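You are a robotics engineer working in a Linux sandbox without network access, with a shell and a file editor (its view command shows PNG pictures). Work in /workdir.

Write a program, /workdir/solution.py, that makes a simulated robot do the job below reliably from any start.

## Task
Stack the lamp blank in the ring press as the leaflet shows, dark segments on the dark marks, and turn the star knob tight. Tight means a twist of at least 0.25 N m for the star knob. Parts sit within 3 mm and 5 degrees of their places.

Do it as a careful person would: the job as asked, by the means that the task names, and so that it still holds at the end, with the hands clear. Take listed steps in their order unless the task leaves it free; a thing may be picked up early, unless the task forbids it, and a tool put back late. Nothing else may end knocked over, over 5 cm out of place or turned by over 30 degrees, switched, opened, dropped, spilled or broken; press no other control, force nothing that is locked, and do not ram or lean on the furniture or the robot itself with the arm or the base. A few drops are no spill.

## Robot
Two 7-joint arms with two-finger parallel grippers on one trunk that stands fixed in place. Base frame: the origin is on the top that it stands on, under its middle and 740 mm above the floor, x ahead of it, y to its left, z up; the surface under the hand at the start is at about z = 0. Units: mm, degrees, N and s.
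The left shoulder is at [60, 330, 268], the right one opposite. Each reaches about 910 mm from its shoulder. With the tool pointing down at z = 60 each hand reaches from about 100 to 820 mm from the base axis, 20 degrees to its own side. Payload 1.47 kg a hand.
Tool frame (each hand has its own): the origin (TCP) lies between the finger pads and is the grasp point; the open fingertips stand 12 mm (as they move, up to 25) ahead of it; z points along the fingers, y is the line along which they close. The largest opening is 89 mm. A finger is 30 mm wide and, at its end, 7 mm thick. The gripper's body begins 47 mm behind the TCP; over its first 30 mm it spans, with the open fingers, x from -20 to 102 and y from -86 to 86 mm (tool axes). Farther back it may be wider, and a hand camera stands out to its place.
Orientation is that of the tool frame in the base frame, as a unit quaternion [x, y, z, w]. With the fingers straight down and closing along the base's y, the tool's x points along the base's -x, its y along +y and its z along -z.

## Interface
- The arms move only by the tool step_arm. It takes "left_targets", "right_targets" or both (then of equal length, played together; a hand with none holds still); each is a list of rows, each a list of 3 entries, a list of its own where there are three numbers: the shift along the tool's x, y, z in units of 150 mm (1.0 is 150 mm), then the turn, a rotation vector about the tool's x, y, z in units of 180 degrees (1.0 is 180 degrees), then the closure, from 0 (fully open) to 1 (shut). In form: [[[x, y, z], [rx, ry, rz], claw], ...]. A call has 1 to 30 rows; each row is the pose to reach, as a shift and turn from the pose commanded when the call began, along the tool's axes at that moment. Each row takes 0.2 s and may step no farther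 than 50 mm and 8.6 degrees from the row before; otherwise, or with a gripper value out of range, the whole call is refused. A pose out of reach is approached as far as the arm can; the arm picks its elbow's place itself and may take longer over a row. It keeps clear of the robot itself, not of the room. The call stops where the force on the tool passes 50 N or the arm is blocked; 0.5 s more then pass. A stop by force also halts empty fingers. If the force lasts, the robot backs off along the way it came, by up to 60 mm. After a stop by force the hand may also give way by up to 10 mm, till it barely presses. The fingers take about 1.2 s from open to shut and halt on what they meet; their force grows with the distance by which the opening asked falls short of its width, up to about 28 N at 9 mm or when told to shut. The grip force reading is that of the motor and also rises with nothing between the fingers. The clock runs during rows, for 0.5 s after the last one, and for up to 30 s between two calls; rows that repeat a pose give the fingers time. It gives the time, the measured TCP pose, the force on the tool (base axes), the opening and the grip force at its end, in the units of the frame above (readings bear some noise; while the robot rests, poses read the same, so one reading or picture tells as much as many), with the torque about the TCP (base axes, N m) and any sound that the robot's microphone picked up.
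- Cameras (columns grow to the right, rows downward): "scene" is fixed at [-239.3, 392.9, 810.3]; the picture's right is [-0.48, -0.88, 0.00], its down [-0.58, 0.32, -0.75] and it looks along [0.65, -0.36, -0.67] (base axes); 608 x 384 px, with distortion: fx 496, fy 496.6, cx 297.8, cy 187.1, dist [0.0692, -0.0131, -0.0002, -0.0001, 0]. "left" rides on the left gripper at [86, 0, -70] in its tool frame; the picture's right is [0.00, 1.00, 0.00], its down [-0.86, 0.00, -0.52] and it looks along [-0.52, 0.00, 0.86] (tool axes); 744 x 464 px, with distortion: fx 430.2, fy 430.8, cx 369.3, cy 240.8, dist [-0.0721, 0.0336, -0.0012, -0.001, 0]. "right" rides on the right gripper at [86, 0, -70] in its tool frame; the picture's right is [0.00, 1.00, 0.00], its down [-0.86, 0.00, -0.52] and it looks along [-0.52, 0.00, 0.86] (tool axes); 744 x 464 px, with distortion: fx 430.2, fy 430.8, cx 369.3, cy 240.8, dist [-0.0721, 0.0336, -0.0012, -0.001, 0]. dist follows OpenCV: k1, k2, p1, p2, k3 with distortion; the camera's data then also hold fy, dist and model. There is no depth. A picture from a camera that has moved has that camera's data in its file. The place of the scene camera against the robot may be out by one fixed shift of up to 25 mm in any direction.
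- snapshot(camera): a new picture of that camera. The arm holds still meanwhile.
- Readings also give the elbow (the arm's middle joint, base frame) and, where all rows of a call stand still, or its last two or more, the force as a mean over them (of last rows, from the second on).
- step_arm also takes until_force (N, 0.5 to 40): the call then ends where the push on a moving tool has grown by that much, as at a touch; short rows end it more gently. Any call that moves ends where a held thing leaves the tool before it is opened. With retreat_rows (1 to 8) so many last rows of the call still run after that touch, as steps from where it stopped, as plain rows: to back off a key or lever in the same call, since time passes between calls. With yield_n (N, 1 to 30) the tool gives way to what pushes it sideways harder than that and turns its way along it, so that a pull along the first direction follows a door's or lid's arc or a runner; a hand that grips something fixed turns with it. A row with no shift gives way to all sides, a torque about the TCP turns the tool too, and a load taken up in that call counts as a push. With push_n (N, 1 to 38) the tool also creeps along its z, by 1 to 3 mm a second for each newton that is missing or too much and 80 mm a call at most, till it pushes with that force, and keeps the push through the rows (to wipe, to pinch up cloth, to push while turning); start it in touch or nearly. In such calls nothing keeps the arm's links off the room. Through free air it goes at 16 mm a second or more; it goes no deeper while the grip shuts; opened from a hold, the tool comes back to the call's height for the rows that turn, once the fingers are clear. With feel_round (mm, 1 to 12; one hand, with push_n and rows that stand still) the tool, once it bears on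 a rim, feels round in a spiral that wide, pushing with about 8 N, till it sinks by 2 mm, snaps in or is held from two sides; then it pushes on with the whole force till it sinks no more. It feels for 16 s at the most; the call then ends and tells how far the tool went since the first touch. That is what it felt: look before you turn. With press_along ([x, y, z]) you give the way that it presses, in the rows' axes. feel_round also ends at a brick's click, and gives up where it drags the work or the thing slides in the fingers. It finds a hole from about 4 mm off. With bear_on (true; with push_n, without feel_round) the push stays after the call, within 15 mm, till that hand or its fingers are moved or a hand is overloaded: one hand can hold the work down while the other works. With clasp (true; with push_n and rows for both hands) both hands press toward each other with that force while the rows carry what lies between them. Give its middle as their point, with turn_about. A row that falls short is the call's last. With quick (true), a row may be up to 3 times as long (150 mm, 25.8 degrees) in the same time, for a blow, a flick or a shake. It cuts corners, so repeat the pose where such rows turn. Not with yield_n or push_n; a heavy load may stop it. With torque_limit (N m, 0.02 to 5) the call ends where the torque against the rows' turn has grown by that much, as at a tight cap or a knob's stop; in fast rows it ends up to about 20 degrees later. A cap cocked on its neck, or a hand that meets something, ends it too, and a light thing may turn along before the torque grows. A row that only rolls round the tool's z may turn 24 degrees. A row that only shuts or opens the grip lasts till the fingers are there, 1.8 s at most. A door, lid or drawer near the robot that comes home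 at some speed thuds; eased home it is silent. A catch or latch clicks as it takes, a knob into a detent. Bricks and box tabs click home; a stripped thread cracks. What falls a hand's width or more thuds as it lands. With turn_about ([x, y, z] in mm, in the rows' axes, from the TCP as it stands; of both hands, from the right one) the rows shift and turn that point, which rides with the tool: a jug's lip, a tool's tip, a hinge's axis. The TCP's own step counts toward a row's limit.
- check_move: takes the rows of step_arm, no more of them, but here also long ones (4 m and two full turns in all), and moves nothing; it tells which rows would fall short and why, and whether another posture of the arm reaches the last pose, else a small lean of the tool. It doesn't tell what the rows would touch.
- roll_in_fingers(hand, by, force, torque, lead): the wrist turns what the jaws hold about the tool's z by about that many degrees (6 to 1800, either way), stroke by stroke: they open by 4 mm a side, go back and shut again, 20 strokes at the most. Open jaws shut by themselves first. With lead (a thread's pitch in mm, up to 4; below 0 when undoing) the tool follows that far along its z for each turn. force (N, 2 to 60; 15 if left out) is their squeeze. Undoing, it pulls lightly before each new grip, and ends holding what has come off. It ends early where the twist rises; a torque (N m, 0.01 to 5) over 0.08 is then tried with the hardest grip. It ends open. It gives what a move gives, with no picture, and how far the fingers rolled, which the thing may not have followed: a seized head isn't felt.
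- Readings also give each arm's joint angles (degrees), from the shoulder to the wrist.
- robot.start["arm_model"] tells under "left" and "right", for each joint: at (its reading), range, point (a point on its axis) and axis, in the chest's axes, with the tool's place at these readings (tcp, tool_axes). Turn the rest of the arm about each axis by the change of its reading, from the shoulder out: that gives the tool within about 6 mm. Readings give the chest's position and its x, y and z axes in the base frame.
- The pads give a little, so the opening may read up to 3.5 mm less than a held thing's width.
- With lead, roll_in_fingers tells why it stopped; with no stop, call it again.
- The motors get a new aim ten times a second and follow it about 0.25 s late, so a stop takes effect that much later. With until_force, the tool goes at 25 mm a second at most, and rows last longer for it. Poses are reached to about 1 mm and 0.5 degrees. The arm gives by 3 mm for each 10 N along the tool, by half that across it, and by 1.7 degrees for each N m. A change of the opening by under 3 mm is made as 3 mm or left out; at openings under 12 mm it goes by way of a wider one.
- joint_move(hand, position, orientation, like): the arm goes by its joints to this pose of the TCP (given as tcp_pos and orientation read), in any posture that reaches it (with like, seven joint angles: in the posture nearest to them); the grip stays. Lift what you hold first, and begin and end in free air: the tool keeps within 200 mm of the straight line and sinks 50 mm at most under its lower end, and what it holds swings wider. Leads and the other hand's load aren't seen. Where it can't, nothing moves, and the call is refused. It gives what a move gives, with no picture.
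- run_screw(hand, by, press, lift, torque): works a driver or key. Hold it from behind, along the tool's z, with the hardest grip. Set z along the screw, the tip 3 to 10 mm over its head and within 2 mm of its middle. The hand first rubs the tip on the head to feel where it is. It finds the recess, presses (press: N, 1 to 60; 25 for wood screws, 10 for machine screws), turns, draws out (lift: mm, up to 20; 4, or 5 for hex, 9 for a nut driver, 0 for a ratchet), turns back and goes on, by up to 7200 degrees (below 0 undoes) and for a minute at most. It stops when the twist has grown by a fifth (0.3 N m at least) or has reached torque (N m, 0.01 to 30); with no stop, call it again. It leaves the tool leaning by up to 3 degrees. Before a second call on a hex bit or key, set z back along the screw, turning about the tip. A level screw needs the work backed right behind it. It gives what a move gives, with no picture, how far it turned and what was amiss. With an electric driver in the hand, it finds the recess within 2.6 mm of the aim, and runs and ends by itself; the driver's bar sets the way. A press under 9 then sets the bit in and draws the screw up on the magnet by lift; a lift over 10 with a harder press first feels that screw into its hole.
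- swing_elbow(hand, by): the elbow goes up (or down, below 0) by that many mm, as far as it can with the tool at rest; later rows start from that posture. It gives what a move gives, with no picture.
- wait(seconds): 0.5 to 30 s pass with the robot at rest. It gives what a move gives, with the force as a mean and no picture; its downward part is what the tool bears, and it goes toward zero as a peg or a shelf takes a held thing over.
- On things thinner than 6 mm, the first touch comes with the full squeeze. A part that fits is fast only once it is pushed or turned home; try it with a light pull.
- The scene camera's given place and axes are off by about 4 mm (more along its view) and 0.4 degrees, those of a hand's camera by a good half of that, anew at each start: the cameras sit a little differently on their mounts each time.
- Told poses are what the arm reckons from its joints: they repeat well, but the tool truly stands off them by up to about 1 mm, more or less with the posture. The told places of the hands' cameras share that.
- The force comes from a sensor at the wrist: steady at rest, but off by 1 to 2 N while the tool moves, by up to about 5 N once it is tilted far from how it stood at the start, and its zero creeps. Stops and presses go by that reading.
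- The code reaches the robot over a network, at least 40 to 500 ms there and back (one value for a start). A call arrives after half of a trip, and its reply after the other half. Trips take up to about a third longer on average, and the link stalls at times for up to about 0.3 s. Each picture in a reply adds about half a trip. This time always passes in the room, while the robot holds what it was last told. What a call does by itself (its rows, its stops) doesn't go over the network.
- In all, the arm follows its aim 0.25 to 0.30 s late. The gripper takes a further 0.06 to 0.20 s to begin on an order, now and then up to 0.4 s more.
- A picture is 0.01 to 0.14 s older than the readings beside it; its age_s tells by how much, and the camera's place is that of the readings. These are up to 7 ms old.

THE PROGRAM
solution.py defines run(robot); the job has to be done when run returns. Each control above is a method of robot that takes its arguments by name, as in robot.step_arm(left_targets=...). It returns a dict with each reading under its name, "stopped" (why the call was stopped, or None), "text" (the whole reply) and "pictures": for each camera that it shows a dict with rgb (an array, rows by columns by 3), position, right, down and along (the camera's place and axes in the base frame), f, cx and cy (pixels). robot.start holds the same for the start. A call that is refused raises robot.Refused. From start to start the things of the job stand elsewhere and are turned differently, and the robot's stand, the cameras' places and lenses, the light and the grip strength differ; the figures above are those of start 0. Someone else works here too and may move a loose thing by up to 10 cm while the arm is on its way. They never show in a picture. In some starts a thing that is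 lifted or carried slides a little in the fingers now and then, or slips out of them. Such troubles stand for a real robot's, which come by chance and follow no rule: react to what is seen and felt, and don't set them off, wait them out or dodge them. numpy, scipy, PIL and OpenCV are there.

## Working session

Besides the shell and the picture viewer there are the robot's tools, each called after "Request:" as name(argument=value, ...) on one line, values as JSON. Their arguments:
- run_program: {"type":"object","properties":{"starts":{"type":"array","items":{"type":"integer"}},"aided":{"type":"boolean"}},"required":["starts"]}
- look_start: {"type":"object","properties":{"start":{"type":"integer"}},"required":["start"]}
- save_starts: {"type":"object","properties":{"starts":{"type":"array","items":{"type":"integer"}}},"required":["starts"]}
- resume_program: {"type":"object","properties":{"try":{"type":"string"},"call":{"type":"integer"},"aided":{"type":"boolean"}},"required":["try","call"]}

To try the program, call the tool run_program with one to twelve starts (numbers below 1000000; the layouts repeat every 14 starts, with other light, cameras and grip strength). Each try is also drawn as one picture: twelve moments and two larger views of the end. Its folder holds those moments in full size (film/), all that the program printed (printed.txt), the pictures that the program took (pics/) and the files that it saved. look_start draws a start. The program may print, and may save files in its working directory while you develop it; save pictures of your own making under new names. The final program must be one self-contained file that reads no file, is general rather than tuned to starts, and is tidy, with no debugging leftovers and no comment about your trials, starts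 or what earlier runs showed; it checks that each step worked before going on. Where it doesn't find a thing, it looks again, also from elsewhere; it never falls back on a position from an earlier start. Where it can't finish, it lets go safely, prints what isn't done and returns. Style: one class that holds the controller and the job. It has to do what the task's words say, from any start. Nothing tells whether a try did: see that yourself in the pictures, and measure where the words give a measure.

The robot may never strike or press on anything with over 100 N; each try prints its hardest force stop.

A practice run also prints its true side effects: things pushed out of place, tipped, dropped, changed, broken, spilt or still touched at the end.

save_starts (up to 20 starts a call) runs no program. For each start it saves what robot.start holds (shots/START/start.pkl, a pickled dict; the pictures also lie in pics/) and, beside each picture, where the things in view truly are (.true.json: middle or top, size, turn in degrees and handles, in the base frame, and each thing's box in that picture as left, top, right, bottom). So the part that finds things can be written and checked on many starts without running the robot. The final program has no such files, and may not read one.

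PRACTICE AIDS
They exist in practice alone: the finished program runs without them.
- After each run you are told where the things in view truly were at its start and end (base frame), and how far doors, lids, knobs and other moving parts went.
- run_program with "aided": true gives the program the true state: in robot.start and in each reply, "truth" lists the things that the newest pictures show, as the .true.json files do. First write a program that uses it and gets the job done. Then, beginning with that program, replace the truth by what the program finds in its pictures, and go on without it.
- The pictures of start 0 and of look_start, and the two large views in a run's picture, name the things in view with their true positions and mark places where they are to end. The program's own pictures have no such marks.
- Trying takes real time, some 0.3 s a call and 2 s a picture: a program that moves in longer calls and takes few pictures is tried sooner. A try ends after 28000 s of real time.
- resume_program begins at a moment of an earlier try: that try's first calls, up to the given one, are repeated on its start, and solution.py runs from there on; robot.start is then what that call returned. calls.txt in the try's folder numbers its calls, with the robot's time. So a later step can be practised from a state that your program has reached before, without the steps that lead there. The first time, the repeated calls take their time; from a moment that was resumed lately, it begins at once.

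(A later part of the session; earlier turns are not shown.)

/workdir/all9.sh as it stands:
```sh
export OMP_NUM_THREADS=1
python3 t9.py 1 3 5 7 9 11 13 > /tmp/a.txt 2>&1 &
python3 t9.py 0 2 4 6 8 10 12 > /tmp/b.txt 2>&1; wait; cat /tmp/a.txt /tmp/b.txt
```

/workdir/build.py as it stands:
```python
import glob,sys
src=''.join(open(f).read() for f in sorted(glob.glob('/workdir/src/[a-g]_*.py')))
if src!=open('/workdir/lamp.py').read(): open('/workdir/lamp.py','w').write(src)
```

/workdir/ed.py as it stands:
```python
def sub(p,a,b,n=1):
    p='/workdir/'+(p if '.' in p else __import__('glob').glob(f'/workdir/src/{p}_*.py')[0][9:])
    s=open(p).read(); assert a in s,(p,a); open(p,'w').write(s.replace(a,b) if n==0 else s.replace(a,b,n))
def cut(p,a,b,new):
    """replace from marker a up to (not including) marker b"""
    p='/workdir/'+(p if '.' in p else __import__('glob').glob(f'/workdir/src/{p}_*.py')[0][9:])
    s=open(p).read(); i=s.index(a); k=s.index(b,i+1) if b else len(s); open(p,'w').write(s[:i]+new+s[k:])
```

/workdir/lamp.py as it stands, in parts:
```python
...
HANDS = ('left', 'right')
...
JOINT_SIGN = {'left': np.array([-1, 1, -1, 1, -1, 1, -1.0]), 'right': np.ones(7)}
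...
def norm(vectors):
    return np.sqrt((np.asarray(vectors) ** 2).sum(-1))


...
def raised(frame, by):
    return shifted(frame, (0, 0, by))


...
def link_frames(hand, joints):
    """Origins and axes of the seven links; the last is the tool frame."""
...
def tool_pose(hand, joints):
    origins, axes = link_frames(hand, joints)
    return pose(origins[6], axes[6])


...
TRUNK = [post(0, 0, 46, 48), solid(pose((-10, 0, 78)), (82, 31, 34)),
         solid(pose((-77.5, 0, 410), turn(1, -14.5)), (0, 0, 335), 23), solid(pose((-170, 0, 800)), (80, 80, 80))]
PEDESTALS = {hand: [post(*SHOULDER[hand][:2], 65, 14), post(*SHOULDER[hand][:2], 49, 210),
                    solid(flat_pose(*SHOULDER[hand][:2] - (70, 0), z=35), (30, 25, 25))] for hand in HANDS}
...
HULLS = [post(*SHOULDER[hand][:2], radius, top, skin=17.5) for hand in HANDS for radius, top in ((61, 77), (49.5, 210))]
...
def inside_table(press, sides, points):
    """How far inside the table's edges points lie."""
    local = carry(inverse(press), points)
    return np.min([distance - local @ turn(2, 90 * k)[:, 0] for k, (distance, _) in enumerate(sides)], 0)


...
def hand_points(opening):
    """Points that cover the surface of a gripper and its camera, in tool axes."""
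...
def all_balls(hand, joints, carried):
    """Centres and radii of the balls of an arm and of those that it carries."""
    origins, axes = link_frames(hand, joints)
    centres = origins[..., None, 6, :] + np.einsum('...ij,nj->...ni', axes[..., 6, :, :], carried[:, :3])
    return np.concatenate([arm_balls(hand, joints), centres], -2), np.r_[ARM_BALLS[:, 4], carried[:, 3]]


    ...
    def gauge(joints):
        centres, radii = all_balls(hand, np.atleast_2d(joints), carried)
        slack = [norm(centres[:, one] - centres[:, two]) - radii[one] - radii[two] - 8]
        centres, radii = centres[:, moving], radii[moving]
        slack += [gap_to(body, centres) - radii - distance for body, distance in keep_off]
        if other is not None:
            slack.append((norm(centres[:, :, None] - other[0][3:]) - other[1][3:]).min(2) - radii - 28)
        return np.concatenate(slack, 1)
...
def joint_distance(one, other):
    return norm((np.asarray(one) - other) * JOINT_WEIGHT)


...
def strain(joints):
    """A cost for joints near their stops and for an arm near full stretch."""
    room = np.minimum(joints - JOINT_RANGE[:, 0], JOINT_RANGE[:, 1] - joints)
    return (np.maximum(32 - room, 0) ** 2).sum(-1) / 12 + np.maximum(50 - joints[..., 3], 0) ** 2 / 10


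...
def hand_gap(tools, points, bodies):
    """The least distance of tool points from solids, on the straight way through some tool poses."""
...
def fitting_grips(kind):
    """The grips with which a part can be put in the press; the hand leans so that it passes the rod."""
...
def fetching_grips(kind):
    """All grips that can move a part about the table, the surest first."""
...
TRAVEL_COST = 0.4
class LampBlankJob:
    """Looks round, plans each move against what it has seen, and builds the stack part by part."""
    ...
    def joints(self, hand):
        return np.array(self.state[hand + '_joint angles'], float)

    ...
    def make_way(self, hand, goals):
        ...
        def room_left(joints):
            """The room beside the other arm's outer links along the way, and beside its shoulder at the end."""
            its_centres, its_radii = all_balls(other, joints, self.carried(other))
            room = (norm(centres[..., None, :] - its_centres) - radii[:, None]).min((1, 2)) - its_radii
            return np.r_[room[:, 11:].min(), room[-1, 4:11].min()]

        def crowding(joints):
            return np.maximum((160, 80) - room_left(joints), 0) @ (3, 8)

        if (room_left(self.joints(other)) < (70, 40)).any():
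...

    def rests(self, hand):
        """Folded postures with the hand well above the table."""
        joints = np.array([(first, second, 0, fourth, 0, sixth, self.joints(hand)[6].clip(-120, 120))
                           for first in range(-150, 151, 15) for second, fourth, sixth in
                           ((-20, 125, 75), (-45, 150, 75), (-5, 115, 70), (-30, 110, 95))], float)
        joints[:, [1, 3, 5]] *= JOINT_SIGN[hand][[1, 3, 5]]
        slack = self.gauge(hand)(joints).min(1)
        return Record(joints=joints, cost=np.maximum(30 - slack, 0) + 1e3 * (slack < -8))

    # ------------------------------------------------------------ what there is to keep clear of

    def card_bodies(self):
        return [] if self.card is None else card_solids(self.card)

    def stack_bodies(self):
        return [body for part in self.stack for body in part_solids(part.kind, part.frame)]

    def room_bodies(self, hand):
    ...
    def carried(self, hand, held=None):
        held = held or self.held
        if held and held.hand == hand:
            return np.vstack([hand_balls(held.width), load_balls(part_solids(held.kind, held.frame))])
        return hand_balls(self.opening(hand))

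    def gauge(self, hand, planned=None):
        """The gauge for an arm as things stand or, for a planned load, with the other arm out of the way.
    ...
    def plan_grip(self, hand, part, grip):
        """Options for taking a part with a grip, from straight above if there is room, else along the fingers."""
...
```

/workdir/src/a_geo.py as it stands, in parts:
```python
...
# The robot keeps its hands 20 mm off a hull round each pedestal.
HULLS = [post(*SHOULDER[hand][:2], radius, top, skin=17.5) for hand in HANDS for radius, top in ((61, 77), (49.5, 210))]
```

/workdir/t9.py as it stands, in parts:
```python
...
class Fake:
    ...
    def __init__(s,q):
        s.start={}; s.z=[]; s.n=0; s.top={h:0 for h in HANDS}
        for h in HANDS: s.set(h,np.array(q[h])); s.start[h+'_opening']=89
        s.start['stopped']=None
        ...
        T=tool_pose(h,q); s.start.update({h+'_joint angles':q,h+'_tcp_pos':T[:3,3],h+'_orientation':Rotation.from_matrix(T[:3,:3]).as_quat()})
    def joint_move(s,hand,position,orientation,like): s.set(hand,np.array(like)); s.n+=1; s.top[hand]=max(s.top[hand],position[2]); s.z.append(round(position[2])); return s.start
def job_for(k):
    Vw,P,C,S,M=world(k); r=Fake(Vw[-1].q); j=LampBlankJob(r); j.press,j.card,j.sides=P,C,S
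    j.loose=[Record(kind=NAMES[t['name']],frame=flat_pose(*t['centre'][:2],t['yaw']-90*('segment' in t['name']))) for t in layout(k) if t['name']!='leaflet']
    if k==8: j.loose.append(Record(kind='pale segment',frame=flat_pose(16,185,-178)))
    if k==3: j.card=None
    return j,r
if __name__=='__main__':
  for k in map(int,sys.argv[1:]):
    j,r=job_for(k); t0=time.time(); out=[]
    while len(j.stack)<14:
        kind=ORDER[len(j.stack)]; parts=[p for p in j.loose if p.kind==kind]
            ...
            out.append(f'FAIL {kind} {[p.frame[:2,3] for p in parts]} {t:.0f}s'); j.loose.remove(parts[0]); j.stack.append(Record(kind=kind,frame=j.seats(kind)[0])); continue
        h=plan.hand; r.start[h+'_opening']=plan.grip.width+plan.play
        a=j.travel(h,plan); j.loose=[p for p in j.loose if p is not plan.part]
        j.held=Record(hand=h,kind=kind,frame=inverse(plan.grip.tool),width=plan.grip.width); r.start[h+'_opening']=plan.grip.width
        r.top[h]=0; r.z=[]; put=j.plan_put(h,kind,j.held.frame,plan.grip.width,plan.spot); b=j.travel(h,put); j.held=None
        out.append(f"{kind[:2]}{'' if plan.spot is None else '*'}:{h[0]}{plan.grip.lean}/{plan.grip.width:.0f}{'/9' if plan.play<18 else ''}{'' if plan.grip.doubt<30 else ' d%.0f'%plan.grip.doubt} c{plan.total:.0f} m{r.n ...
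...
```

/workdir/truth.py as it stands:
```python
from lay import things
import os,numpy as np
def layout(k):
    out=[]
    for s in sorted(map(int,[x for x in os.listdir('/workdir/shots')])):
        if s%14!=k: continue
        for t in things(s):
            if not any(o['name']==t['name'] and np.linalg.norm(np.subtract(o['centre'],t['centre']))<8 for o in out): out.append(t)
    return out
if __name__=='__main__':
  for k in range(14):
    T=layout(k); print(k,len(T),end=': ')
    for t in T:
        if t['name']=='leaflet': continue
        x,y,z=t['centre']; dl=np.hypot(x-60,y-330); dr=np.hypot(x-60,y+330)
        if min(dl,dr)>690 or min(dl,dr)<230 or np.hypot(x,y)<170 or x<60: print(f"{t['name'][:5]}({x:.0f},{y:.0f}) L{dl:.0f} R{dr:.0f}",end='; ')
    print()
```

```bash
cd /workdir && cat > t18.py <<'EOF'
import t9,sys
from t9 import *
import lamp
_t=LampBlankJob.travel
def travel(s,hand,o):
    q0=s.joints(hand); r=_t(s,hand,o)
    if r is None:
        g=s.gauge(hand); c=o.cost+TRAVEL_COST*joint_distance(o.joints,q0); b=np.argsort(c)[:2]; other=HANDS[hand=='left']
        print('NOPATH',hand,'held' if s.held else '',q0,g(q0).min(),g(q0).argmin(),'other',s.joints(other))
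        oc,orr=all_balls(other,s.joints(other),s.carried(other))
        for k in b:
            L=g(np.linspace(q0,o.joints[k],12)); print('   goal',o.joints[k].round(),o.cost[k].round(),L.min(1).round(),L.argmin(1),L.shape)
            mc,mr=all_balls(hand,o.joints[k],s.carried(hand)); D=norm(mc[:,None]-oc[3:])-mr[:,None]-orr[3:]; a,bb=np.unravel_index(D.argmin(),D.shape); print('    mine',a,mc[a].round(),'its',bb+3,oc[bb+3].round(),D.min())
            R=s.rests(other); out=[]
            for q,cc in zip(R.joints,R.cost):
                oc2,orr2=all_balls(other,q,s.carried(other)); out.append(((norm(mc[:,None]-oc2[3:])-mr[:,None]-orr2[3:]).min().round(),q[0],q[1],cc.round()))
            print('    best rests',sorted(out)[::-1][:40:4])
    return r
LampBlankJob.travel=travel
exec(open('t9.py').read().split("if __name__=='__main__':")[1].replace('\n  ','\n').replace('len(j.stack)<14','len(j.stack)<int(os.environ.get("N",14))'))
EOF
export OMP_NUM_THREADS=1; N=4 V=1 python3 t18.py 1 | sed 's/np.float64//g'
```

```text
NOPATH right  [-150.   -5.    0.  115.    0.   70. -120.] 50.527001840419615 1020 other [  90.   -5.    0.  115.    0.   70. -120.]
   goal [ 39.  20.  56. 126. -24.  45.  66.] 69.0 [ 51.  60.  63.  67.  71. -24. -49. -40.  -5. -16. -22. -72.] [1020 1015 1015 1015 1015  971  972  964 1013 1012 1013 1024] (12, 1047)
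    mine 18 [107. -58. 476.] its 22 [108. -45. 520.] -43.639265218583276
    best rests [((78.0), (150.0), (-5.0), (1058.0)), ((78.0), (135.0), (-5.0), (1046.0)), ((78.0), (120.0), (-20.0), (1106.0)), ((78.0), (-135.0), (-5.0), (1315.0)), ((75.0), (-150.0), (-30.0), (1155.0)), ((62.0), (-135.0), (-30.0), (1218.0)), ((54.0), (-135.0), (-45.0), (1178.0)), ((45.0), (-60.0), (-5.0), (1388.0)), ((36.0), (60.0), (-30.0), (1100.0)), ((31.0), (-45.0), (-5.0), (1319.0))]
   goal [ 31.  26.  65. 125. -33.  48.  72.] 72.0 [ 51.  61.  64.  69.  75. -20. -51. -38.   4. -11. -20. -61.] [1020 1015 1015 1015 1015  971  961  963 1013 1013 1013 1024] (12, 1047)
    mine 18 [130. -55. 468.] its 22 [108. -45. 520.] -32.74519775582809
    best rests [((78.0), (150.0), (-5.0), (1058.0)), ((78.0), (135.0), (-5.0), (1046.0)), ((78.0), (120.0), (-20.0), (1106.0)), ((78.0), (-135.0), (-5.0), (1315.0)), ((75.0), (-150.0), (-30.0), (1155.0)), ((62.0), (-135.0), (-30.0), (1218.0)), ((54.0), (-135.0), (-45.0), (1178.0)), ((45.0), (-60.0), (-5.0), (1388.0)), ((37.0), (135.0), (-45.0), (1101.0)), ((32.0), (-90.0), (-30.0), (1306.0))]
NOPATH right  [-28.86 -44.37  77.45 144.73  14.72  72.66 117.  ] 1.5779908965632927 889 other [  15.   -5.    0.  115.    0.   70. -120.]
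   goal [-63. -39. 130. 131. -58. -55.  45.] 128.0 [  2.  32.  45.  42.  40.  39.  39.  25.  13.   8.   3. -43.] [ 889  888  542  542  542  542  542  858  858  858 1045 1045] (12, 1047)
    mine 39 [ 71. 214. 215.] its 5 [ 39. 251. 268.] -15.281134083147137
    best rests [((45.0), (150.0), (-5.0), (1058.0)), ((45.0), (135.0), (-5.0), (1046.0)), ((45.0), (120.0), (-5.0), (1093.0)), ((45.0), (-90.0), (-5.0), (1442.0)), ((45.0), (-105.0), (-5.0), (1430.0)), ((45.0), (-120.0), (-5.0), (1387.0)), ((45.0), (-135.0), (-5.0), (1315.0)), ((45.0), (-150.0), (-5.0), (1224.0)), ((40.0), (-75.0), (-5.0), (1428.0)), ((36.0), (60.0), (-30.0), (1100.0))]
   goal [-71. -34. 139. 133. -58. -49.  39.] 131.0 [  2.  28.  49.  49.  42.  24.   6.  -8. -15. -12.   3. -43.] [ 889  888  542  542  858  858  858  858  858  858  858 1045] (12, 1047)
    mine 39 [ 71. 214. 215.] its 5 [ 39. 251. 268.] -15.281134083147222
    best rests [((45.0), (150.0), (-5.0), (1058.0)), ((45.0), (135.0), (-5.0), (1046.0)), ((45.0), (120.0), (-5.0), (1093.0)), ((45.0), (105.0), (-30.0), (1091.0)), ((45.0), (-90.0), (-45.0), (1248.0)), ((45.0), (-105.0), (-45.0), (1243.0)), ((45.0), (-120.0), (-45.0), (1219.0)), ((45.0), (-135.0), (-45.0), (1178.0)), ((45.0), (-150.0), (-45.0), (1127.0)), ((40.0), (-75.0), (-45.0), (1240.0))]
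1 42s 61 da:l36/30 c65 m8 | da:l36/30 c79 m8 | da*:r0/30 d54 c181 m22 Z[273, 273, 273, 232, 192, 146, 101, 101, 101, 101, 101, 171, 233, 221, 196, 101, 101, 101, 101, 93] NOPATH 8s | da:r36/30 c61 m5 | da*:r48/57 d58 c193 m2 NOPATH 7s | da:l36/30 c47 m16
```

```bash
cd /workdir && cat > /tmp/e2.py <<'EOF'
from ed import *
cut('f','    def rests(self, hand):','    # ------------------------------------------------------------ what there','''    def rests(self, hand):
        """Free postures with the hand pointing down, well above the table and if possible over it."""
        joints = self.random.uniform((-160, -50, -50, 70, 0, -25, 0), (160, 40, 50, 155, 0, 25, 0), (1500, 7))
        joints[:, 5] += 180 - joints[:, 3] - joints[:, 1]
        joints = joints * JOINT_SIGN[hand] + np.eye(7)[6] * self.joints(hand).clip(-120, 120)
        slack, tcp = self.gauge(hand)(joints).min(1), link_frames(hand, joints)[0][:, 6]
        cost = np.maximum(30 - slack, 0) + 1e3 * (slack < -8) + np.maximum(230 - tcp[:, 2], 0) + strain(joints)
        cost += 0.3 * np.maximum(-inside_table(self.press, self.sides, tcp), 0)
        best = np.argsort(cost)[:300]
        return Record(joints=joints[best], cost=cost[best])

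''')
sub('t9.py',"a=j.travel(h,plan); j.loose","a=j.travel(h,plan)\n        if a is None and len(out)<30: out.append(f'{kind[:2]} NOPATH {h[0]}{plan.grip.lean} c{plan.total:.0f}'); continue\n        j.loose")
sub('t9.py',"s.z.append(round(position[2]))","s.z.append(round(position[2]) if hand==s.h else -round(position[2]))")
sub('t9.py',"h=plan.hand; r.start","h=r.h=plan.hand; r.start")
sub('t9.py',"s.n=0; s.top","s.n=0; s.h=None; s.top")
EOF
PYTHONPATH=. python3 /tmp/e2.py && python3 build.py && python3 - <<'EOF'
from lamp import *
for h in HANDS:
  for q in ([0,-20,0,125,0,75,0],[30,20,0,100,0,60,0]):
    T=tool_pose(h,np.array(q)*JOINT_SIGN[h]); print(h,T[:3,3].round(),T[:3,2].round(2))
print(JOINT_SIGN)
EOF
export OMP_NUM_THREADS=1; N=4 V=1 python3 t18.py 1 | sed 's/np.float64//g'
```

```text
left [436. 330. 301.] [-0.  0. -1.]
left [546. 610. 174.] [ 0.  0. -1.]
right [ 436. -330.  301.] [-0.  0. -1.]
right [546. -50. 174.] [ 0.  0. -1.]
{'left': array([-1.,  1., -1.,  1., -1.,  1., -1.]), 'right': array([1., 1., 1., 1., 1., 1., 1.])}
NOPATH right  [-28.86 -44.37  77.45 144.73  14.72  72.66 117.  ] 1.5779908965632927 889 other [  34.3     2.58  -12.58   75.83    0.     93.65 -120.  ]
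   goal [-63. -39. 130. 131. -58. -55.  45.] 128.0 [  2.  32.  45.  42.  40.  39.  39.  25.  13.   8.  13. -24.] [ 889  888  542  542  542  542  542  858  858  858  858 1045] (12, 1047)
    mine 39 [ 71. 214. 215.] its 5 [ 14. 262. 268.] 4.280929080096627
    best rests [((45.0), (148.80601516093532), (-22.840623710700115), (1081.0)), ((45.0), (142.30776689424349), (-30.7162562545064), (1079.0)), ((45.0), (138.3992073280838), (-36.65612231438774), (1084.0)), ((45.0), (132.63500653833165), (-33.51779244214998), (1079.0)), ((45.0), (129.4621923622857), (-7.676033902981885), (1071.0)), ((45.0), (119.92458642702267), (15.863407746515549), (101.0)), ((45.0), (117.83232489906936), (-18.64441145200921), (1052.0)), ((45.0), (113.515088767995), (-11.167070765776849), (1066.0)), ((45.0), (110.30022248402496), (-26.083392842690298), (1076.0)), ((45.0), (105.52758355135904), (-10.140120611937476), (49.0))]
   goal [-71. -34. 139. 133. -58. -49.  39.] 131.0 [  2.  28.  49.  49.  42.  24.   6.  -8. -15. -12.   3. -24.] [ 889  888  542  542  858  858  858  858  858  858  858 1045] (12, 1047)
    mine 39 [ 71. 214. 215.] its 5 [ 14. 262. 268.] 4.280929080096371
    best rests [((45.0), (154.8369583664999), (-23.185184276720893), (1085.0)), ((45.0), (150.266064160646), (-31.6441144035925), (1084.0)), ((45.0), (144.41157395543595), (-21.84500455718706), (1083.0)), ((45.0), (137.24723258340558), (-14.08542324057796), (1088.0)), ((45.0), (134.4692767075166), (-34.87519732579407), (1081.0)), ((45.0), (128.67042762887732), (-21.42186631969945), (1062.0)), ((45.0), (124.55511546908849), (-34.31382893542248), (1085.0)), ((45.0), (108.94827761443128), (-25.869848336883617), (1071.0)), ((45.0), (103.69994569998362), (-6.328484267266411), (83.0)), ((45.0), (90.05494814510132), (-12.553622382554977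), (63.0))]
NOPATH right  [-28.86 -44.37  77.45 144.73  14.72  72.66 117.  ] 1.5779908965632927 889 other [  34.3     2.58  -12.58   75.83    0.     93.65 -120.  ]
   goal [   6.   64.   72.  129. -124.   20.   57.] 133.0 [  2.  16.  39.  65.  55.  45.  37.  30.  27.  26.  20. -24.] [ 889  888  888  858  858  858  858  858  858  853  786 1045] (12, 1047)
    mine 39 [ 71. 214. 215.] its 5 [ 14. 262. 268.] 4.280929080096627
    best rests [((45.0), (154.4691662975605), (-11.967731542020346), (1076.0)), ((45.0), (137.8521646983111), (-34.85537961919098), (1082.0)), ((45.0), (130.7393344357721), (-22.33943799428912), (1072.0)), ((45.0), (127.65910462254513), (-11.89485838674809), (1071.0)), ((45.0), (123.11712252027507), (-11.565453803162264), (1044.0)), ((45.0), (120.3083770627407), (3.7304817996425967), (1083.0)), ((45.0), (114.53135513363634), (-19.844993456664277), (1074.0)), ((45.0), (109.6102417238188), (2.334120307157768), (66.0)), ((45.0), (106.2396532808533), (-1.3203458940383257), (66.0)), ((45.0), (93.18044404786434), (0.140949393516415), (1075.0))]
   goal [   8.   59.   69.  128. -127.   15.   63.] 134.0 [  2.  19.  45.  74.  68.  60.  52.  46.  41.  37.  19. -24.] [ 889  888  888  154  858  858  858  858  858  853  786 1045] (12, 1047)
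    mine 39 [ 71. 214. 215.] its 5 [ 14. 262. 268.] 4.280929080096456
    best rests [((45.0), (156.3515496811615), (-18.27646861962487), (1084.0)), ((45.0), (142.53764461595273), (-27.683534237741984), (1076.0)), ((45.0), (138.78834872905855), (-23.144331100266285), (1079.0)), ((45.0), (136.9094231476622), (-31.268688435356328), (1078.0)), ((45.0), (133.9010813862726), (-33.06853693752532), (1079.0)), ((45.0), (127.38686135402858), (-23.323005648837903), (1083.0)), ((45.0), (123.36563151731866), (-20.081706418434138), (1072.0)), ((45.0), (114.13181196279915), (3.149167687271749), (105.0)), ((45.0), (111.46625254657596), (-6.573338440613661), (204.0)), ((45.0), (107.6852315799326), (-1.7280416581106763), (1051.0))]
NOPATH right  [-28.86 -44.37  77.45 144.73  14.72  72.66 117.  ] 1.5779908965632927 889 other [  34.3     2.58  -12.58   75.83    0.     93.65 -120.  ]
   goal [ 64.  26.   9. 138. -46. -33.  12.] 136.0 [  2.  35.  69.  77.  85.  93. 102. 104.  61.  31.  17. -24.] [ 889  888  888  154  154  154  154  853 1041 1041 1045 1045] (12, 1047)
    mine 39 [ 71. 214. 215.] its 5 [ 14. 262. 268.] 4.2809290800966835
    best rests [((45.0), (149.4297573282292), (-24.495688614430733), (1077.0)), ((45.0), (144.00813851758016), (-32.96095333218132), (1081.0)), ((45.0), (139.3426267256932), (-30.72227164703662), (1078.0)), ((45.0), (136.8232564016123), (-21.390798590091304), (1067.0)), ((45.0), (126.45131722146004), (-12.375386281588149), (1076.0)), ((45.0), (123.49744403849947), (26.709616654701975), (146.0)), ((45.0), (119.58407845854393), (-30.12557377459346), (1080.0)), ((45.0), (117.99684460250937), (25.496581101104695), (134.0)), ((45.0), (112.55051907737115), (-1.4715225541661283), (1074.0)), ((45.0), (103.64211975295123), (-1.9537212013863368), (1077.0))]
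   goal [ 57.  26.  17. 139. -41. -31.   6.] 138.0 [  2.  32.  64.  74.  80.  88.  95.  94.  62.  34.  16. -24.] [ 889  888  888  154  154  154  154  853 1041 1041 1045 1045] (12, 1047)
    mine 39 [ 71. 214. 215.] its 5 [ 14. 262. 268.] 4.2809290800964845
    best rests [((45.0), (151.15021334611075), (-27.034309944680736), (1082.0)), ((45.0), (145.1207318136613), (-34.29260439956041), (1083.0)), ((45.0), (138.4794527861712), (-39.25787312323177), (1087.0)), ((45.0), (130.53230919033385), (-17.04984329036158), (1062.0)), ((45.0), (124.35818213671709), (-26.79009288888153), (1071.0)), ((45.0), (119.38109550295397), (-12.318445091420209), (1078.0)), ((45.0), (117.22909301909915), (1.7667253705284907), (85.0)), ((45.0), (115.38475221001778), (-22.438035956154916), (1060.0)), ((45.0), (112.20944159138334), (-28.374384959767482), (1082.0)), ((45.0), (110.19671047205371), (-26.019274015805255), (1071.0))]
1 149s 63 da:l36/30 c65 m9 | da:l36/30 c79 m8 | da*:r0/30 d54 c176 m11 7s | da:r36/30 c79 m10 | da NOPATH r48 c193 | da NOPATH r48 c221 | da NOPATH r48 c224 | da*:l48/57 d58 c240 m16 7s | da:l36/30 c83 m9
```

```bash
cd /workdir && cat > /tmp/e2.py <<'EOF'
from ed import *
sub('f','''            return np.maximum((160, 80) - room_left(joints), 0) @ (3, 8)
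''','''            return (np.maximum(((160, 80), (36, 36)) - room_left(joints), 0) * ((2, 4), (20, 30))).sum()
''')
EOF
PYTHONPATH=. python3 /tmp/e2.py && python3 build.py && time bash all9.sh
```

```text
1 80s 164 da*:r0/30 d54 c176 m13 7s | da*:r48/57 d58 c193 m8 7s | pa:r36/30 c91 m19 Z[109, 179, 229, 200, 190, 190, 157, 109, 109, 109, 109, 137] | pa*:r38/30 c185 m10 | pa:r55/30/9 d96 c284 m8
3 41s 121 pa*:r20/30 c153 m12
5 50s 135 da:r36/30 c55 m8 Z[-452, 169, 204, 198, 165, 137] | da:l36/30 c112 m12 Z[109, 109, 164, 207, 170, 137] | pa*:l38/57 d43 c132 m3 11s
7 51s 113 da*:l-25/57 d154 c346 m21 12s | st*:r38/56 c80 m4 4s
9 45s 106 da:r36/30 c33 m7 Z[-425, 139, 164, 205, 137] | da:r36/30 c52 m6 Z[191, 189, 137] | da*:l38/57 d43 c137 m9 | st*:l56/56 d30 c158 m9
11 45s 123 da*:l56/57 d100 c286 m11 | pa:l36/30 c39 m10 Z[109, 179, 179, 231, 159, 145, 137] | pa:l36/30/9 c227 m12 | st*:r38/56 c80 m12
13 36s 117 pa*:l38/62 d43 c140 m10 | st*:r38/56 c84 m6
0 41s 134 da:r55/30 d96 c185 m10 | da*:l38/57 d43 c143 m15 | pa*:l38/57 d43 c207 m16 Z[102, 102, 102, 219, 236, 102, 94] 5s
2 102s 181 da*:r38/30/9 c182 m13 | pa*:l38/30 c156 m18 9s | pa:l36/30 c41 m7 Z[109, 109, 109, 193, 176, 137] | pa*:l38/30 c105 m11 35s | pa:l55/30 d96 c364 m6 | sm:l41/42 c173 m13
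4 39s 138 da*:l56/57 d70 c202 m8 | st*:r38/56 c84 m6
6 37s 131 da:l45/30 c79 m6 Z[165, 243, 195, 109, 137] | st:l0/56 c141 m16 Z[-269, -303, 106, 123, 141, 174, 195, 257, 278, 186, 241]
8 44s 157 da:l36/30 c160 m16 Z[109, 182, 246, 255, 199, 109, 137] | pa*:l48/62 d58 c165 m9 | pa*:r38/57 d43 c414 m18 | pa:l55/30 d96 c271 m16
10 38s 118 da*:l38/62 d43 c152 m10 | da:l36/30 c75 m12 Z[109, 109, 190, 246, 201, 139, 137] | pa:r36/30/9 c168 m7
12 31s 97 da:l36/30 c43 m9 Z[119, 154, 204, 137]
real	6m2.016s
user	11m35.250s
sys	0m6.123s
```

```bash
cd /workdir && grep -n "^pick" runs/024_start7/log.txt | head -8; grep -n "^pick" runs/024_start0/log.txt | head -8; python3 - <<'EOF'
import re,glob
from lamp import *
import numpy as np
# least hull gap over all executed looks at picks: use logs' step_arm positions is not enough (no orientation); use plans instead
from t9 import *
for k,pos in((7,(29,-227)),):
    j,r=job_for(k); part=min(j.loose,key=lambda p:norm(p.frame[:2,3]-pos))
    for g in fitting_grips(part.kind)+fetching_grips(part.kind)[:24]:
        T=part.frame@g.tool
        print(g.lean,g.width,round(g.doubt),[round(hand_gap([raised(T,62),T],hand_points(g.width+p),B),1) for p in(18,9) for B in(HULLS,PEDESTALS['right']+TRUNK[:2])],[ (o:=j.plan_grip(h,part,g)) and round(o.cost.min()) for h in HANDS])
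EOF
```

```text
31:pick(plan[left dark segment(260.5,-73.2,0.0 y177.0 t0.0) lean36 w30.0 play18 c46 spotNone]) real29
71:pick(plan[left dark segment(401.5,-313.4,0.0 y56.8 t0.0) lean36 w30.0 play18 c47 spotNone]) real64
111:pick(plan[right dark segment(189.8,-182.6,0.0 y-123.6 t0.0) lean36 w30.0 play18 c87 spotNone]) real96
172:pick(plan[right dark segment(29.3,-227.3,-0.0 y-83.4 t0.0) lean38 w57.4 play18 c188 spot(450.0,-270.0,0.0 y0.0 t0.0)]) real151
206:pick(plan[right dark segment(450.0,-270.0,0.0 y0.0 t0.0) lean36 w30.0 play18 c86 spotNone]) real189
244:pick(plan[right pale segment(622.7,-78.9,-0.0 y20.5 t0.0) lean36 w30.0 play18 c17 spotNone]) real221
280:pick(plan[right pale segment(706.1,-105.5,0.0 y160.2 t0.0) lean36 w30.0 play18 c35 spotNone]) real245
317:pick(plan[right pale segment(783.3,-82.3,-0.0 y-13.8 t0.0) lean36 w30.0 play18 c63 spotNone]) real270
31:pick(plan[right dark segment(427.9,257.2,-0.0 y144.2 t0.0) lean36 w30.0 play18 c46 spotNone]) real28
73:pick(plan[left dark segment(579.3,211.7,-0.0 y72.9 t0.0) lean36 w30.0 play18 c59 spotNone]) real65
115:pick(plan[left dark segment(846.6,50.1,-0.0 y-162.9 t0.0) lean38 w57.4 play18 c117 spot(450.0,270.0,0.0 y0.0 t0.0)]) real103
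145:pick(plan[left dark segment(450.0,270.0,0.0 y0.0 t0.0) lean36 w30.0 play18 c32 spotNone]) real133
182:pick(plan[left dark segment(798.3,140.4,-0.0 y146.3 t0.0) lean38 w62 play18 c78 spot(450.0,270.0,0.0 y0.0 t0.0)]) real165
211:pick(plan[left dark segment(450.0,270.0,0.0 y0.0 t0.0) lean36 w30.0 play18 c57 spotNone]) real195
248:pick(plan[right pale segment(272.3,134.9,-0.0 y31.5 t0.0) lean36 w30.0 play18 c39 spotNone]) real226
294:pick(plan[right pale segment(171.5,125.7,-0.0 y-109.8 t0.0) lean36 w30.0 play18 c25 spotNone]) real266
36 30.0 0 [np.float64(-24.6), np.float64(4.9), np.float64(-21.6), np.float64(7.9)] [None, None]
45 30.0 14 [np.float64(-21.9), np.float64(3.4), np.float64(-19.2), np.float64(4.7)] [None, None]
55 30.0 96 [np.float64(-7.1), np.float64(2.6), np.float64(-5.0), np.float64(2.6)] [None, None]
36 30.0 0 [np.float64(-36.4), np.float64(-14.8), np.float64(-32.6), np.float64(-11.7)] [None, None]
45 30.0 14 [np.float64(-35.8), np.float64(-13.1), np.float64(-33.2), np.float64(-10.3)] [None, None]
55 30.0 96 [np.float64(-30.0), np.float64(-2.9), np.float64(-27.4), np.float64(0.6)] [None, None]
38 30 3 [np.float64(-23.8), np.float64(3.8), np.float64(-20.8), np.float64(5.1)] [None, None]
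38 30 3 [np.float64(-36.9), np.float64(-14.4), np.float64(-33.5), np.float64(-11.4)] [None, None]
48 30 18 [np.float64(-21.4), np.float64(0.5), np.float64(-18.7), np.float64(3.3)] [None, None]
48 30 18 [np.float64(-37.3), np.float64(-12.7), np.float64(-34.4), np.float64(-9.9)] [None, None]
20 30 24 [np.float64(-30.1), np.float64(-4.0), np.float64(-27.4), np.float64(-1.7)] [None, None]
20 30 24 [np.float64(-35.6), np.float64(-15.7), np.float64(-33.8), np.float64(-12.4)] [None, None]
38 30 26 [np.float64(-24.3), np.float64(5.2), np.float64(-21.3), np.float64(8.2)] [None, None]
38 30 26 [np.float64(-34.8), np.float64(-14.6), np.float64(-32.4), np.float64(-11.5)] [None, None]
56 30 30 [np.float64(-20.4), np.float64(-1.0), np.float64(-17.8), np.float64(1.8)] [None, None]
56 30 30 [np.float64(-38.2), np.float64(-11.5), np.float64(-36.4), np.float64(-8.9)] [None, None]
38 30 33 [np.float64(-24.6), np.float64(3.8), np.float64(-21.5), np.float64(5.2)] [None, None]
38 30 33 [np.float64(-36.9), np.float64(-14.7), np.float64(-33.7), np.float64(-11.6)] [None, None]
48 30 40 [np.float64(-20.9), np.float64(3.6), np.float64(-18.3), np.float64(4.7)] [None, None]
63 30 40 [np.float64(-19.9), np.float64(-1.8), np.float64(-17.4), np.float64(1.6)] [None, None]
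48 30 40 [np.float64(-35.5), np.float64(-12.4), np.float64(-33.0), np.float64(-9.6)] [None, None]
63 30 40 [np.float64(-38.3), np.float64(-10.8), np.float64(-37.7), np.float64(-8.3)] [None, None]
38 57.4 43 [np.float64(-65.3), np.float64(-47.3), np.float64(-65.3), np.float64(-47.3)] [None, None]
38 57.4 43 [np.float64(-65.7), np.float64(-47.7), np.float64(-65.7), np.float64(-47.7)] [None, None]
38 62 43 [np.float64(-64.1), np.float64(-46.1), np.float64(-64.1), np.float64(-46.1)] [None, None]
38 57.4 43 [np.float64(-5.9), np.float64(15.8), np.float64(-6.9), np.float64(13.7)] [None, None]
38 57.4 43 [np.float64(-0.1), np.float64(17.9), np.float64(-0.1), np.float64(17.9)] [None, None]
38 62 43 [np.float64(-10.6), np.float64(7.4), np.float64(-10.6), np.float64(7.4)] [None, None]
20 30 46 [np.float64(-25.7), np.float64(-3.1), np.float64(-24.1), np.float64(-0.9)] [None, None]
20 30 46 [np.float64(-33.7), np.float64(-15.7), np.float64(-30.4), np.float64(-12.4)] [None, None]
```

```bash
cd /workdir && sed -i 's/top, skin=17.5)/top, skin=14.8)/' src/a_geo.py && python3 build.py && export OMP_NUM_THREADS=1; (python3 t9.py 8 7 > /tmp/a.txt &  python3 t9.py 1 0 ; wait; cat /tmp/a.txt); cat solution.py conf.json
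```

```text
1 75s 163 da*:r0/30 d54 c176 m13 7s | da*:r48/57 d58 c193 m8 6s | pa:r36/30 c91 m19 Z[109, 179, 229, 200, 190, 190, 157, 109, 109, 109, 109, 137] | pa*:r38/30 c175 m10 | pa:r55/30/9 d96 c273 m7
0 38s 134 da:r55/30 d96 c185 m10 | da*:l38/57 d43 c143 m15 | pa*:l38/57 d43 c207 m16 Z[102, 102, 102, 219, 236, 102, 94] 4s
8 41s 152 da:l36/30 c160 m16 Z[109, 182, 246, 255, 199, 109, 137] | pa*:l48/62 d58 c165 m9 | pa*:l38/57 d43 c400 m17 | pa:l55/30 d96 c250 m7
7 48s 107 da*:l-25/57 d132 c355 m17 12s | st*:l48/56 c78 m6
import sys; sys.path.insert(0,'/workdir')
from dev import run
{}
```

Request:
run_program(starts=[43,50,49,53,42,44], aided=true)

```text
start 43: the program ran to its end; ended at 1082 s after 618 calls; force stops 0; side effects: none; picture: runs/029_start43/film.png
truly, at the start (base frame, mm): dark segment middle [213.0, -369.0, 13.0], turned -159.0 degrees; pale segment middle [40.0, -450.0, 13.0], turned -45.0 degrees; dark segment middle [200.0, 58.0, 13.0], turned -143.0 degrees; pale segment middle [332.0, -221.0, 13.0], turned 87.0 degrees; dark segment middle [31.0, 140.0, 13.0], turned 45.0 degrees; pale segment middle [254.0, -578.0, 13.0], turned -174.0 degrees; dark segment middle [75.0, 220.0, 13.0], turned -138.0 degrees; pale segment middle [16.0, -622.0, 13.0], turned -16.0 degrees; shoulder disc middle [399.0, 143.0, 18.0], turned 142.0 degrees; large neck ring middle [324.0, -332.0, 10.0], turned 177.0 degrees; middle neck ring middle [142.0, -457.0, 10.0], turned 176.0 degrees; small neck ring middle [177.0, -542.0, 10.0], turned 127.0 degrees; thick washer middle [287.0, -453.0, 5.0], turned 175.0 degrees; star knob middle [217.0, 257.0, 15.0], turned 67.0 degrees; leaflet middle [543.0, -403.0, 133.0], turned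 -110.0 degrees
truly, at the end (base frame, mm): dark segment middle [135.0, -190.0, 31.0], turned -90.0 degrees; pale segment middle [152.0, -148.0, 31.0], turned -135.0 degrees; dark segment middle [194.0, -131.0, 31.0], turned -180.0 degrees; pale segment middle [462.0, -63.0, 13.0], turned 91.0 degrees; pale segment middle [238.0, -231.0, 31.0], turned 46.0 degrees; dark segment middle [194.0, -249.0, 31.0], turned 0.0 degrees; shoulder disc middle [399.0, 143.0, 18.0], turned 142.0 degrees; large neck ring middle [324.0, -332.0, 10.0], turned 177.0 degrees; middle neck ring middle [234.0, -483.0, 10.0], turned 179.0 degrees; small neck ring middle [177.0, -542.0, 10.0], turned 127.0 degrees; thick washer middle [287.0, -453.0, 5.0], turned 175.0 degrees
stack 7 real 1019

start 50: the program ran to its end; ended at 974 s after 553 calls; force stops 0; side effects: none; picture: runs/029_start50/film.png
truly, at the start (base frame, mm): pale segment middle [17.0, 187.0, 13.0], turned -88.0 degrees; dark segment middle [244.0, 604.0, 13.0], turned 92.0 degrees; pale segment middle [187.0, -40.0, 13.0], turned -178.0 degrees; dark segment middle [-72.0, 485.0, 13.0], turned 123.0 degrees; pale segment middle [112.0, -46.0, 13.0], turned 61.0 degrees; dark segment middle [374.0, 268.0, 13.0], turned -137.0 degrees; pale segment middle [223.0, -117.0, 13.0], turned -84.0 degrees; shoulder disc middle [281.0, 460.0, 18.0], turned -1.0 degrees; large neck ring middle [75.0, -159.0, 10.0], turned 163.0 degrees; middle neck ring middle [439.0, -9.0, 10.0], turned 56.0 degrees; small neck ring middle [189.0, -278.0, 10.0], turned -109.0 degrees; thick washer middle [356.0, 100.0, 5.0], turned -46.0 degrees; star knob middle [421.0, 545.0, 15.0], turned 142.0 degrees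; leaflet middle [606.0, 152.0, 133.0], turned -94.0 degrees
truly, at the end (base frame, mm): pale segment middle [153.0, 168.0, 31.0], turned -45.0 degrees; dark segment middle [195.0, 150.0, 31.0], turned 0.0 degrees; pale segment middle [238.0, 168.0, 31.0], turned 45.0 degrees; shoulder disc middle [194.0, 210.0, 62.0], turned 70.0 degrees; large neck ring middle [195.0, 210.0, 90.0], turned 115.0 degrees; middle neck ring middle [196.0, 210.0, 110.0], turned 105.0 degrees; small neck ring middle [194.0, 210.0, 130.0], turned -136.0 degrees; thick washer middle [195.0, 209.0, 144.0], turned -44.0 degrees; star knob middle [195.0, 210.0, 164.0], turned -169.0 degrees; leaflet middle [606.0, 152.0, 133.0], turned -94.0 degrees
Done.
stack 14 real 1002

start 49: the program ran to its end; ended at 901 s after 457 calls; force stops 0; side effects: none; picture: runs/029_start49/film.png
truly, at the start (base frame, mm): dark segment middle [261.0, -73.0, 13.0], turned -93.0 degrees; pale segment middle [705.0, -105.0, 13.0], turned -110.0 degrees; dark segment middle [190.0, -182.0, 13.0], turned -33.0 degrees; pale segment middle [745.0, -336.0, 13.0], turned -76.0 degrees; dark segment middle [29.0, -227.0, 13.0], turned 7.0 degrees; pale segment middle [621.0, -79.0, 13.0], turned 111.0 degrees; dark segment middle [401.0, -313.0, 13.0], turned 147.0 degrees; pale segment middle [783.0, -83.0, 13.0], turned 76.0 degrees; shoulder disc middle [223.0, 141.0, 18.0], turned -91.0 degrees; large neck ring middle [623.0, 50.0, 10.0], turned -14.0 degrees; middle neck ring middle [380.0, 106.0, 10.0], turned 9.0 degrees; small neck ring middle [784.0, 66.0, 10.0], turned 29.0 degrees; thick washer middle [691.0, -227.0, 5.0], turned 2.0 degrees; star knob middle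 [135.0, 1.0, 15.0], turned 67.0 degrees; leaflet middle [614.0, 271.0, 133.0], turned 0.0 degrees
truly, at the end (base frame, mm): pale segment middle [482.0, -13.0, 31.0], turned 135.0 degrees; dark segment middle [439.0, -116.0, 31.0], turned 0.0 degrees; pale segment middle [483.0, -97.0, 31.0], turned 45.0 degrees; dark segment middle [500.0, -55.0, 31.0], turned 90.0 degrees; shoulder disc middle [440.0, -56.0, 62.0], turned -110.0 degrees; large neck ring middle [440.0, -56.0, 90.0], turned -73.0 degrees; middle neck ring middle [439.0, -55.0, 110.0], turned -30.0 degrees; small neck ring middle [439.0, -55.0, 130.0], turned -91.0 degrees; thick washer middle [439.0, -55.0, 145.0], turned -16.0 degrees; star knob middle [128.0, 3.0, 19.0], turned 63.0 degrees
stack 13 real 861

start 53: the program ran to its end; ended at 1051 s after 511 calls; force stops 0; side effects: none; picture: runs/029_start53/film.png
truly, at the start (base frame, mm): dark segment middle [658.0, 98.0, 13.0], turned 169.0 degrees; pale segment middle [168.0, 293.0, 13.0], turned -19.0 degrees; dark segment middle [717.0, 197.0, 13.0], turned 149.0 degrees; pale segment middle [274.0, 81.0, 13.0], turned -84.0 degrees; dark segment middle [766.0, 123.0, 13.0], turned -161.0 degrees; pale segment middle [431.0, 269.0, 13.0], turned 58.0 degrees; dark segment middle [921.0, 197.0, 13.0], turned 80.0 degrees; pale segment middle [121.0, 23.0, 13.0], turned -44.0 degrees; shoulder disc middle [657.0, -54.0, 18.0], turned 99.0 degrees; large neck ring middle [436.0, -89.0, 10.0], turned 132.0 degrees; middle neck ring middle [558.0, 211.0, 10.0], turned 2.0 degrees; small neck ring middle [317.0, 293.0, 10.0], turned -128.0 degrees; thick washer middle [334.0, -127.0, 5.0], turned 89.0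 degrees; star knob middle [805.0, -109.0, 15.0], turned 118.0 degrees; leaflet middle [368.0, -355.0, 133.0], turned -176.0 degrees
truly, at the end (base frame, mm): dark segment middle [460.0, 115.0, 31.0], turned -180.0 degrees; pale segment middle [502.0, 97.0, 31.0], turned 135.0 degrees; dark segment middle [520.0, 55.0, 31.0], turned 90.0 degrees; pale segment middle [418.0, 98.0, 31.0], turned -135.0 degrees; dark segment middle [400.0, 55.0, 31.0], turned -90.0 degrees; pale segment middle [418.0, 13.0, 31.0], turned -45.0 degrees; shoulder disc middle [461.0, 55.0, 62.0], turned 141.0 degrees; large neck ring middle [461.0, 54.0, 90.0], turned 150.0 degrees; middle neck ring middle [461.0, 54.0, 110.0], turned 3.0 degrees; small neck ring middle [459.0, 54.0, 130.0], turned 152.0 degrees; thick washer middle [461.0, 55.0, 144.0], turned 129.0 degrees; star knob middle [460.0, 55.0, 164.0], turned -154.0 degrees
Done.
stack 14 real 996

start 42: the program ran to its end; ended at 919 s after 557 calls; force stops 0; side effects: none; picture: runs/029_start42/film.png
truly, at the start (base frame, mm): dark segment middle [429.0, 258.0, 13.0], turned -126.0 degrees; pale segment middle [274.0, 136.0, 13.0], turned 121.0 degrees; dark segment middle [799.0, 140.0, 13.0], turned -124.0 degrees; pale segment middle [174.0, 127.0, 13.0], turned -20.0 degrees; dark segment middle [580.0, 212.0, 13.0], turned 163.0 degrees; pale segment middle [204.0, -31.0, 13.0], turned -32.0 degrees; dark segment middle [847.0, 50.0, 13.0], turned -74.0 degrees; pale segment middle [111.0, -38.0, 13.0], turned -82.0 degrees; shoulder disc middle [640.0, -116.0, 18.0], turned 172.0 degrees; large neck ring middle [481.0, -123.0, 10.0], turned 152.0 degrees; middle neck ring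 middle [338.0, -114.0, 10.0], turned -173.0 degrees; small neck ring middle [201.0, -125.0, 10.0], turned -23.0 degrees; thick washer middle [121.0, -151.0, 5.0], turned -119.0 degrees; star knob middle [707.0, 82.0, 15.0], turned -15.0 degrees; leaflet middle [420.0, -339.0, 133.0], turned 174.0 degrees
truly, at the end (base frame, mm): dark segment middle [460.0, -5.0, 31.0], turned 0.0 degrees; pale segment middle [502.0, 13.0, 31.0], turned 45.0 degrees; dark segment middle [400.0, 54.0, 31.0], turned -90.0 degrees; pale segment middle [417.0, 97.0, 31.0], turned -135.0 degrees; dark segment middle [460.0, 115.0, 31.0], turned -180.0 degrees; pale segment middle [418.0, 12.0, 31.0], turned -45.0 degrees; shoulder disc middle [460.0, 56.0, 62.0], turned -147.0 degrees; large neck ring middle [460.0, 55.0, 90.0], turned 131.0 degrees; middle neck ring middle [461.0, 54.0, 110.0], turned 127.0 degrees; small neck ring middle [460.0, 55.0, 130.0], turned 15.0 degrees; thick washer middle [460.0, 55.0, 144.0], turned -77.0 degrees; star knob middle [460.0, 55.0, 164.0], turned 115.0 degrees
Done.
stack 14 real 860

start 44: the program ran to its end; ended at 1195 s after 596 calls; force stops 0; side effects: none; picture: runs/029_start44/film.png
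truly, at the start (base frame, mm): dark segment middle [200.0, 302.0, 13.0], turned 84.0 degrees; pale segment middle [92.0, -38.0, 13.0], turned -10.0 degrees; dark segment middle [417.0, 12.0, 13.0], turned 81.0 degrees; pale segment middle [254.0, -121.0, 13.0], turned 141.0 degrees; dark segment middle [479.0, 394.0, 13.0], turned 21.0 degrees; pale segment middle [-97.0, -255.0, 13.0], turned 63.0 degrees; dark segment middle [595.0, 315.0, 13.0], turned -101.0 degrees; pale segment middle [-187.0, -45.0, 13.0], turned -159.0 degrees; shoulder disc middle [482.0, 175.0, 18.0], turned -36.0 degrees; large neck ring middle [55.0, -137.0, 10.0], turned 123.0 degrees; middle neck ring middle [293.0, -36.0, 10.0], turned 37.0 degrees; small neck ring middle [83.0, 178.0, 10.0], turned 54.0 degrees; thick washer middle [324.0, -109.0, 5.0], turned 69.0 degrees; star knob middle [253.0, 498.0, 15.0], turned 143.0 degrees; leaflet middle [499.0, -210.0, 133.0], turned -141.0 degrees
truly, at the end (base frame, mm): dark segment middle [175.0, 125.0, 31.0], turned -136.0 degrees; dark segment middle [174.0, 38.0, 31.0], turned -44.0 degrees; pale segment middle [156.0, 80.0, 31.0], turned -88.0 degrees; shoulder disc middle [216.0, 82.0, 62.0], turned 31.0 degrees; large neck ring middle [216.0, 81.0, 90.0], turned 86.0 degrees; middle neck ring middle [216.0, 82.0, 110.0], turned 3.0 degrees; small neck ring middle [216.0, 81.0, 130.0], turned 59.0 degrees; thick washer middle [216.0, 82.0, 144.0], turned 55.0 degrees; star knob middle [216.0, 81.0, 164.0], turned 124.0 degrees; leaflet middle [499.0, -210.0, 133.0], turned -141.0 degrees
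Done.
stack 14 real 1282
```

```bash
cd /workdir && python3 ev.py 029
```

```text
029_start42 s0#32 seat_segment-FAIL; s0#39 seat_segment-FAIL; s0#46 seat_segment-FAIL; s3#155 fetch; s5#245 seat_segment-FAIL; s6#273 seat_segment-FAIL; s7#284 fetch; s7#296 SOUND:TOP stopped in row 5 (left hand): the held thing left the tool; s7#297 pick-FAIL; s7#297 search; s7#300 fetch; s7#317 slid(-3,-0,-1deg); s7#344 seat_segment-FAIL; s7#351 seat_segment-FAIL; s11#447 feel[1.3,-0.4,-40.7]; s12#474 feel[1.6,0.2,-20.8]; s13#557 END stack 14 real 860s
029_start43 s0#24 slid(-8,8,-4deg); s0#36 refused; s2#110 fetch; s2#126 slid(-19,10,-7deg); s2#142 moved14.0:dark segment; s2#147 slid(-3,9,1deg); s3#160 fetch; s3#166 forget:dark segment; s3#166 forget:dark segment; s3#166 pick-FAIL; s3#166 fetch; s3#174 slid(-3,2,-4deg); s4#228 moved9.0:middle ring; s4#244 seat_segment-FAIL; s4#251 seat_segment-FAIL; s4#258 seat_segment-FAIL; s4#264 slid(6,-4,5deg); s5#307 slid(-4,15,6deg); s5#338 slid(-5,10,-1deg); s6#350 fetch; s6#390 seat_segment-FAIL; s6#397 seat_segment-FAIL; s6#404 seat_segment-FAIL; s6#422 SOUND:STOP stopped in row 6 (right hand): the held thing left the tool; s6#423 pick-FAIL; s6#430 moved11.4:pale segment; s6#435 slid(-3,8,-0deg); s6#446 feel[0.6,1.1,-3.5]; s6#446 seat_segment-FAIL; s6#455 feel[1.5,-1.5,-1.0]; s6#455 seat_segment-FAIL; s6#464 feel[1.1,1.6,-1.2]; s6#464 seat_segment-FAIL; s6#484 forget:washer; s6#501 seat_segment-FAIL; s6#508 seat_segment-FAIL; s6#515 seat_segment-FAIL; s6#559 seat_segment-FAIL; s6#568 feel[0.7,-0.4,-5.6]; s7#571 search; s7#573 search; s7#577 forget:middle ring; s7#577 search; s7#583 moved10.6:star knob; s7#583 search; s7#589 search; s7#592 search; s7#595 moved9.8:star knob; s7#595 search; s7#598 search; s7#603 search; s7#606 search; s7#610 search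; s7#613 search; s7#618 END stack 7 real 1019s
029_start44 s2#81 refused; s5#156 fetch; s6#221 fetch; s7#269 fetch; s7#324 seat_segment-FAIL; s7#331 seat_segment-FAIL; s7#338 seat_segment-FAIL; s7#363 refused; s7#366 refused; s7#378 feel[-1.0,-1.6,-1.3]; s11#478 feel[0.2,-2.3,-40.7]; s12#499 feel[-0.1,0.0,-19.4]; s13#517 slid(-1,1,2deg); s13#534 feel[-1.0,-1.0,-3.3]; s13#596 END stack 14 real 1282s
029_start49 s0#20 forget:dark segment; s0#20 forget:dark segment; s0#20 pick-FAIL; s1#53 refused; s2#81 SOUND:STOP stopped (left hand): the held thing left the tool stopped (left hand): the held thing left the too; s2#81 travel-FAIL; s2#82 fetch; s2#98 slid(-3,2,-1deg); s2#99 refused; s3#133 search; s6#233 seat_segment-FAIL; s7#264 slid(0,3,0deg); s8#286 slid(-2,3,-0deg); s11#358 slid(-1,-1,-1deg); s11#361 feel[0.4,1.9,-41.1]; s12#386 feel[0.8,1.3,-0.6]; s13#390 fetch; s13#401 SOUND:TOP stopped in row 6 (left hand): the held thing left the tool; s13#402 pick-FAIL; s13#402 search; s13#404 fetch; s13#407 forget:star knob; s13#407 forget:star knob; s13#407 pick-FAIL; s13#407 search; s13#410 search; s13#416 search; s13#421 search; s13#424 search; s13#432 search; s13#435 search; s13#442 search; s13#449 search; s13#457 END stack 13 real 861s
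029_start50 s3#96 fetch; s3#150 feel[-0.1,1.9,0.1]; s6#204 fetch; s6#233 moved25.6:pale segment; s6#233 pick-FAIL; s6#236 forget:pale segment; s6#236 forget:pale segment; s6#236 pick-FAIL; s6#250 refused; s7#264 fetch; s7#284 refused; s7#286 refused; s7#288 refused; s7#289 refused; s12#463 feel[-0.5,-0.2,-2.0]; s13#553 END stack 14 real 1002s
029_start53 s2#87 seat_segment-FAIL; s2#94 seat_segment-FAIL; s3#105 fetch; s3#111 near-24idx181; s3#133 refused; s3#134 near-23idx504; s3#135 refused; s3#136 refused; s3#137 near-27idx504; s3#138 refused; s3#138 travel-FAIL; s3#138 travel-FAIL; s3#140 near-13idx504; s8#307 feel[1.1,-2.2,-80.2]; s13#405 fetch; s13#448 feel[-0.6,-0.2,-2.5]; s13#511 END stack 14 real 996s
```

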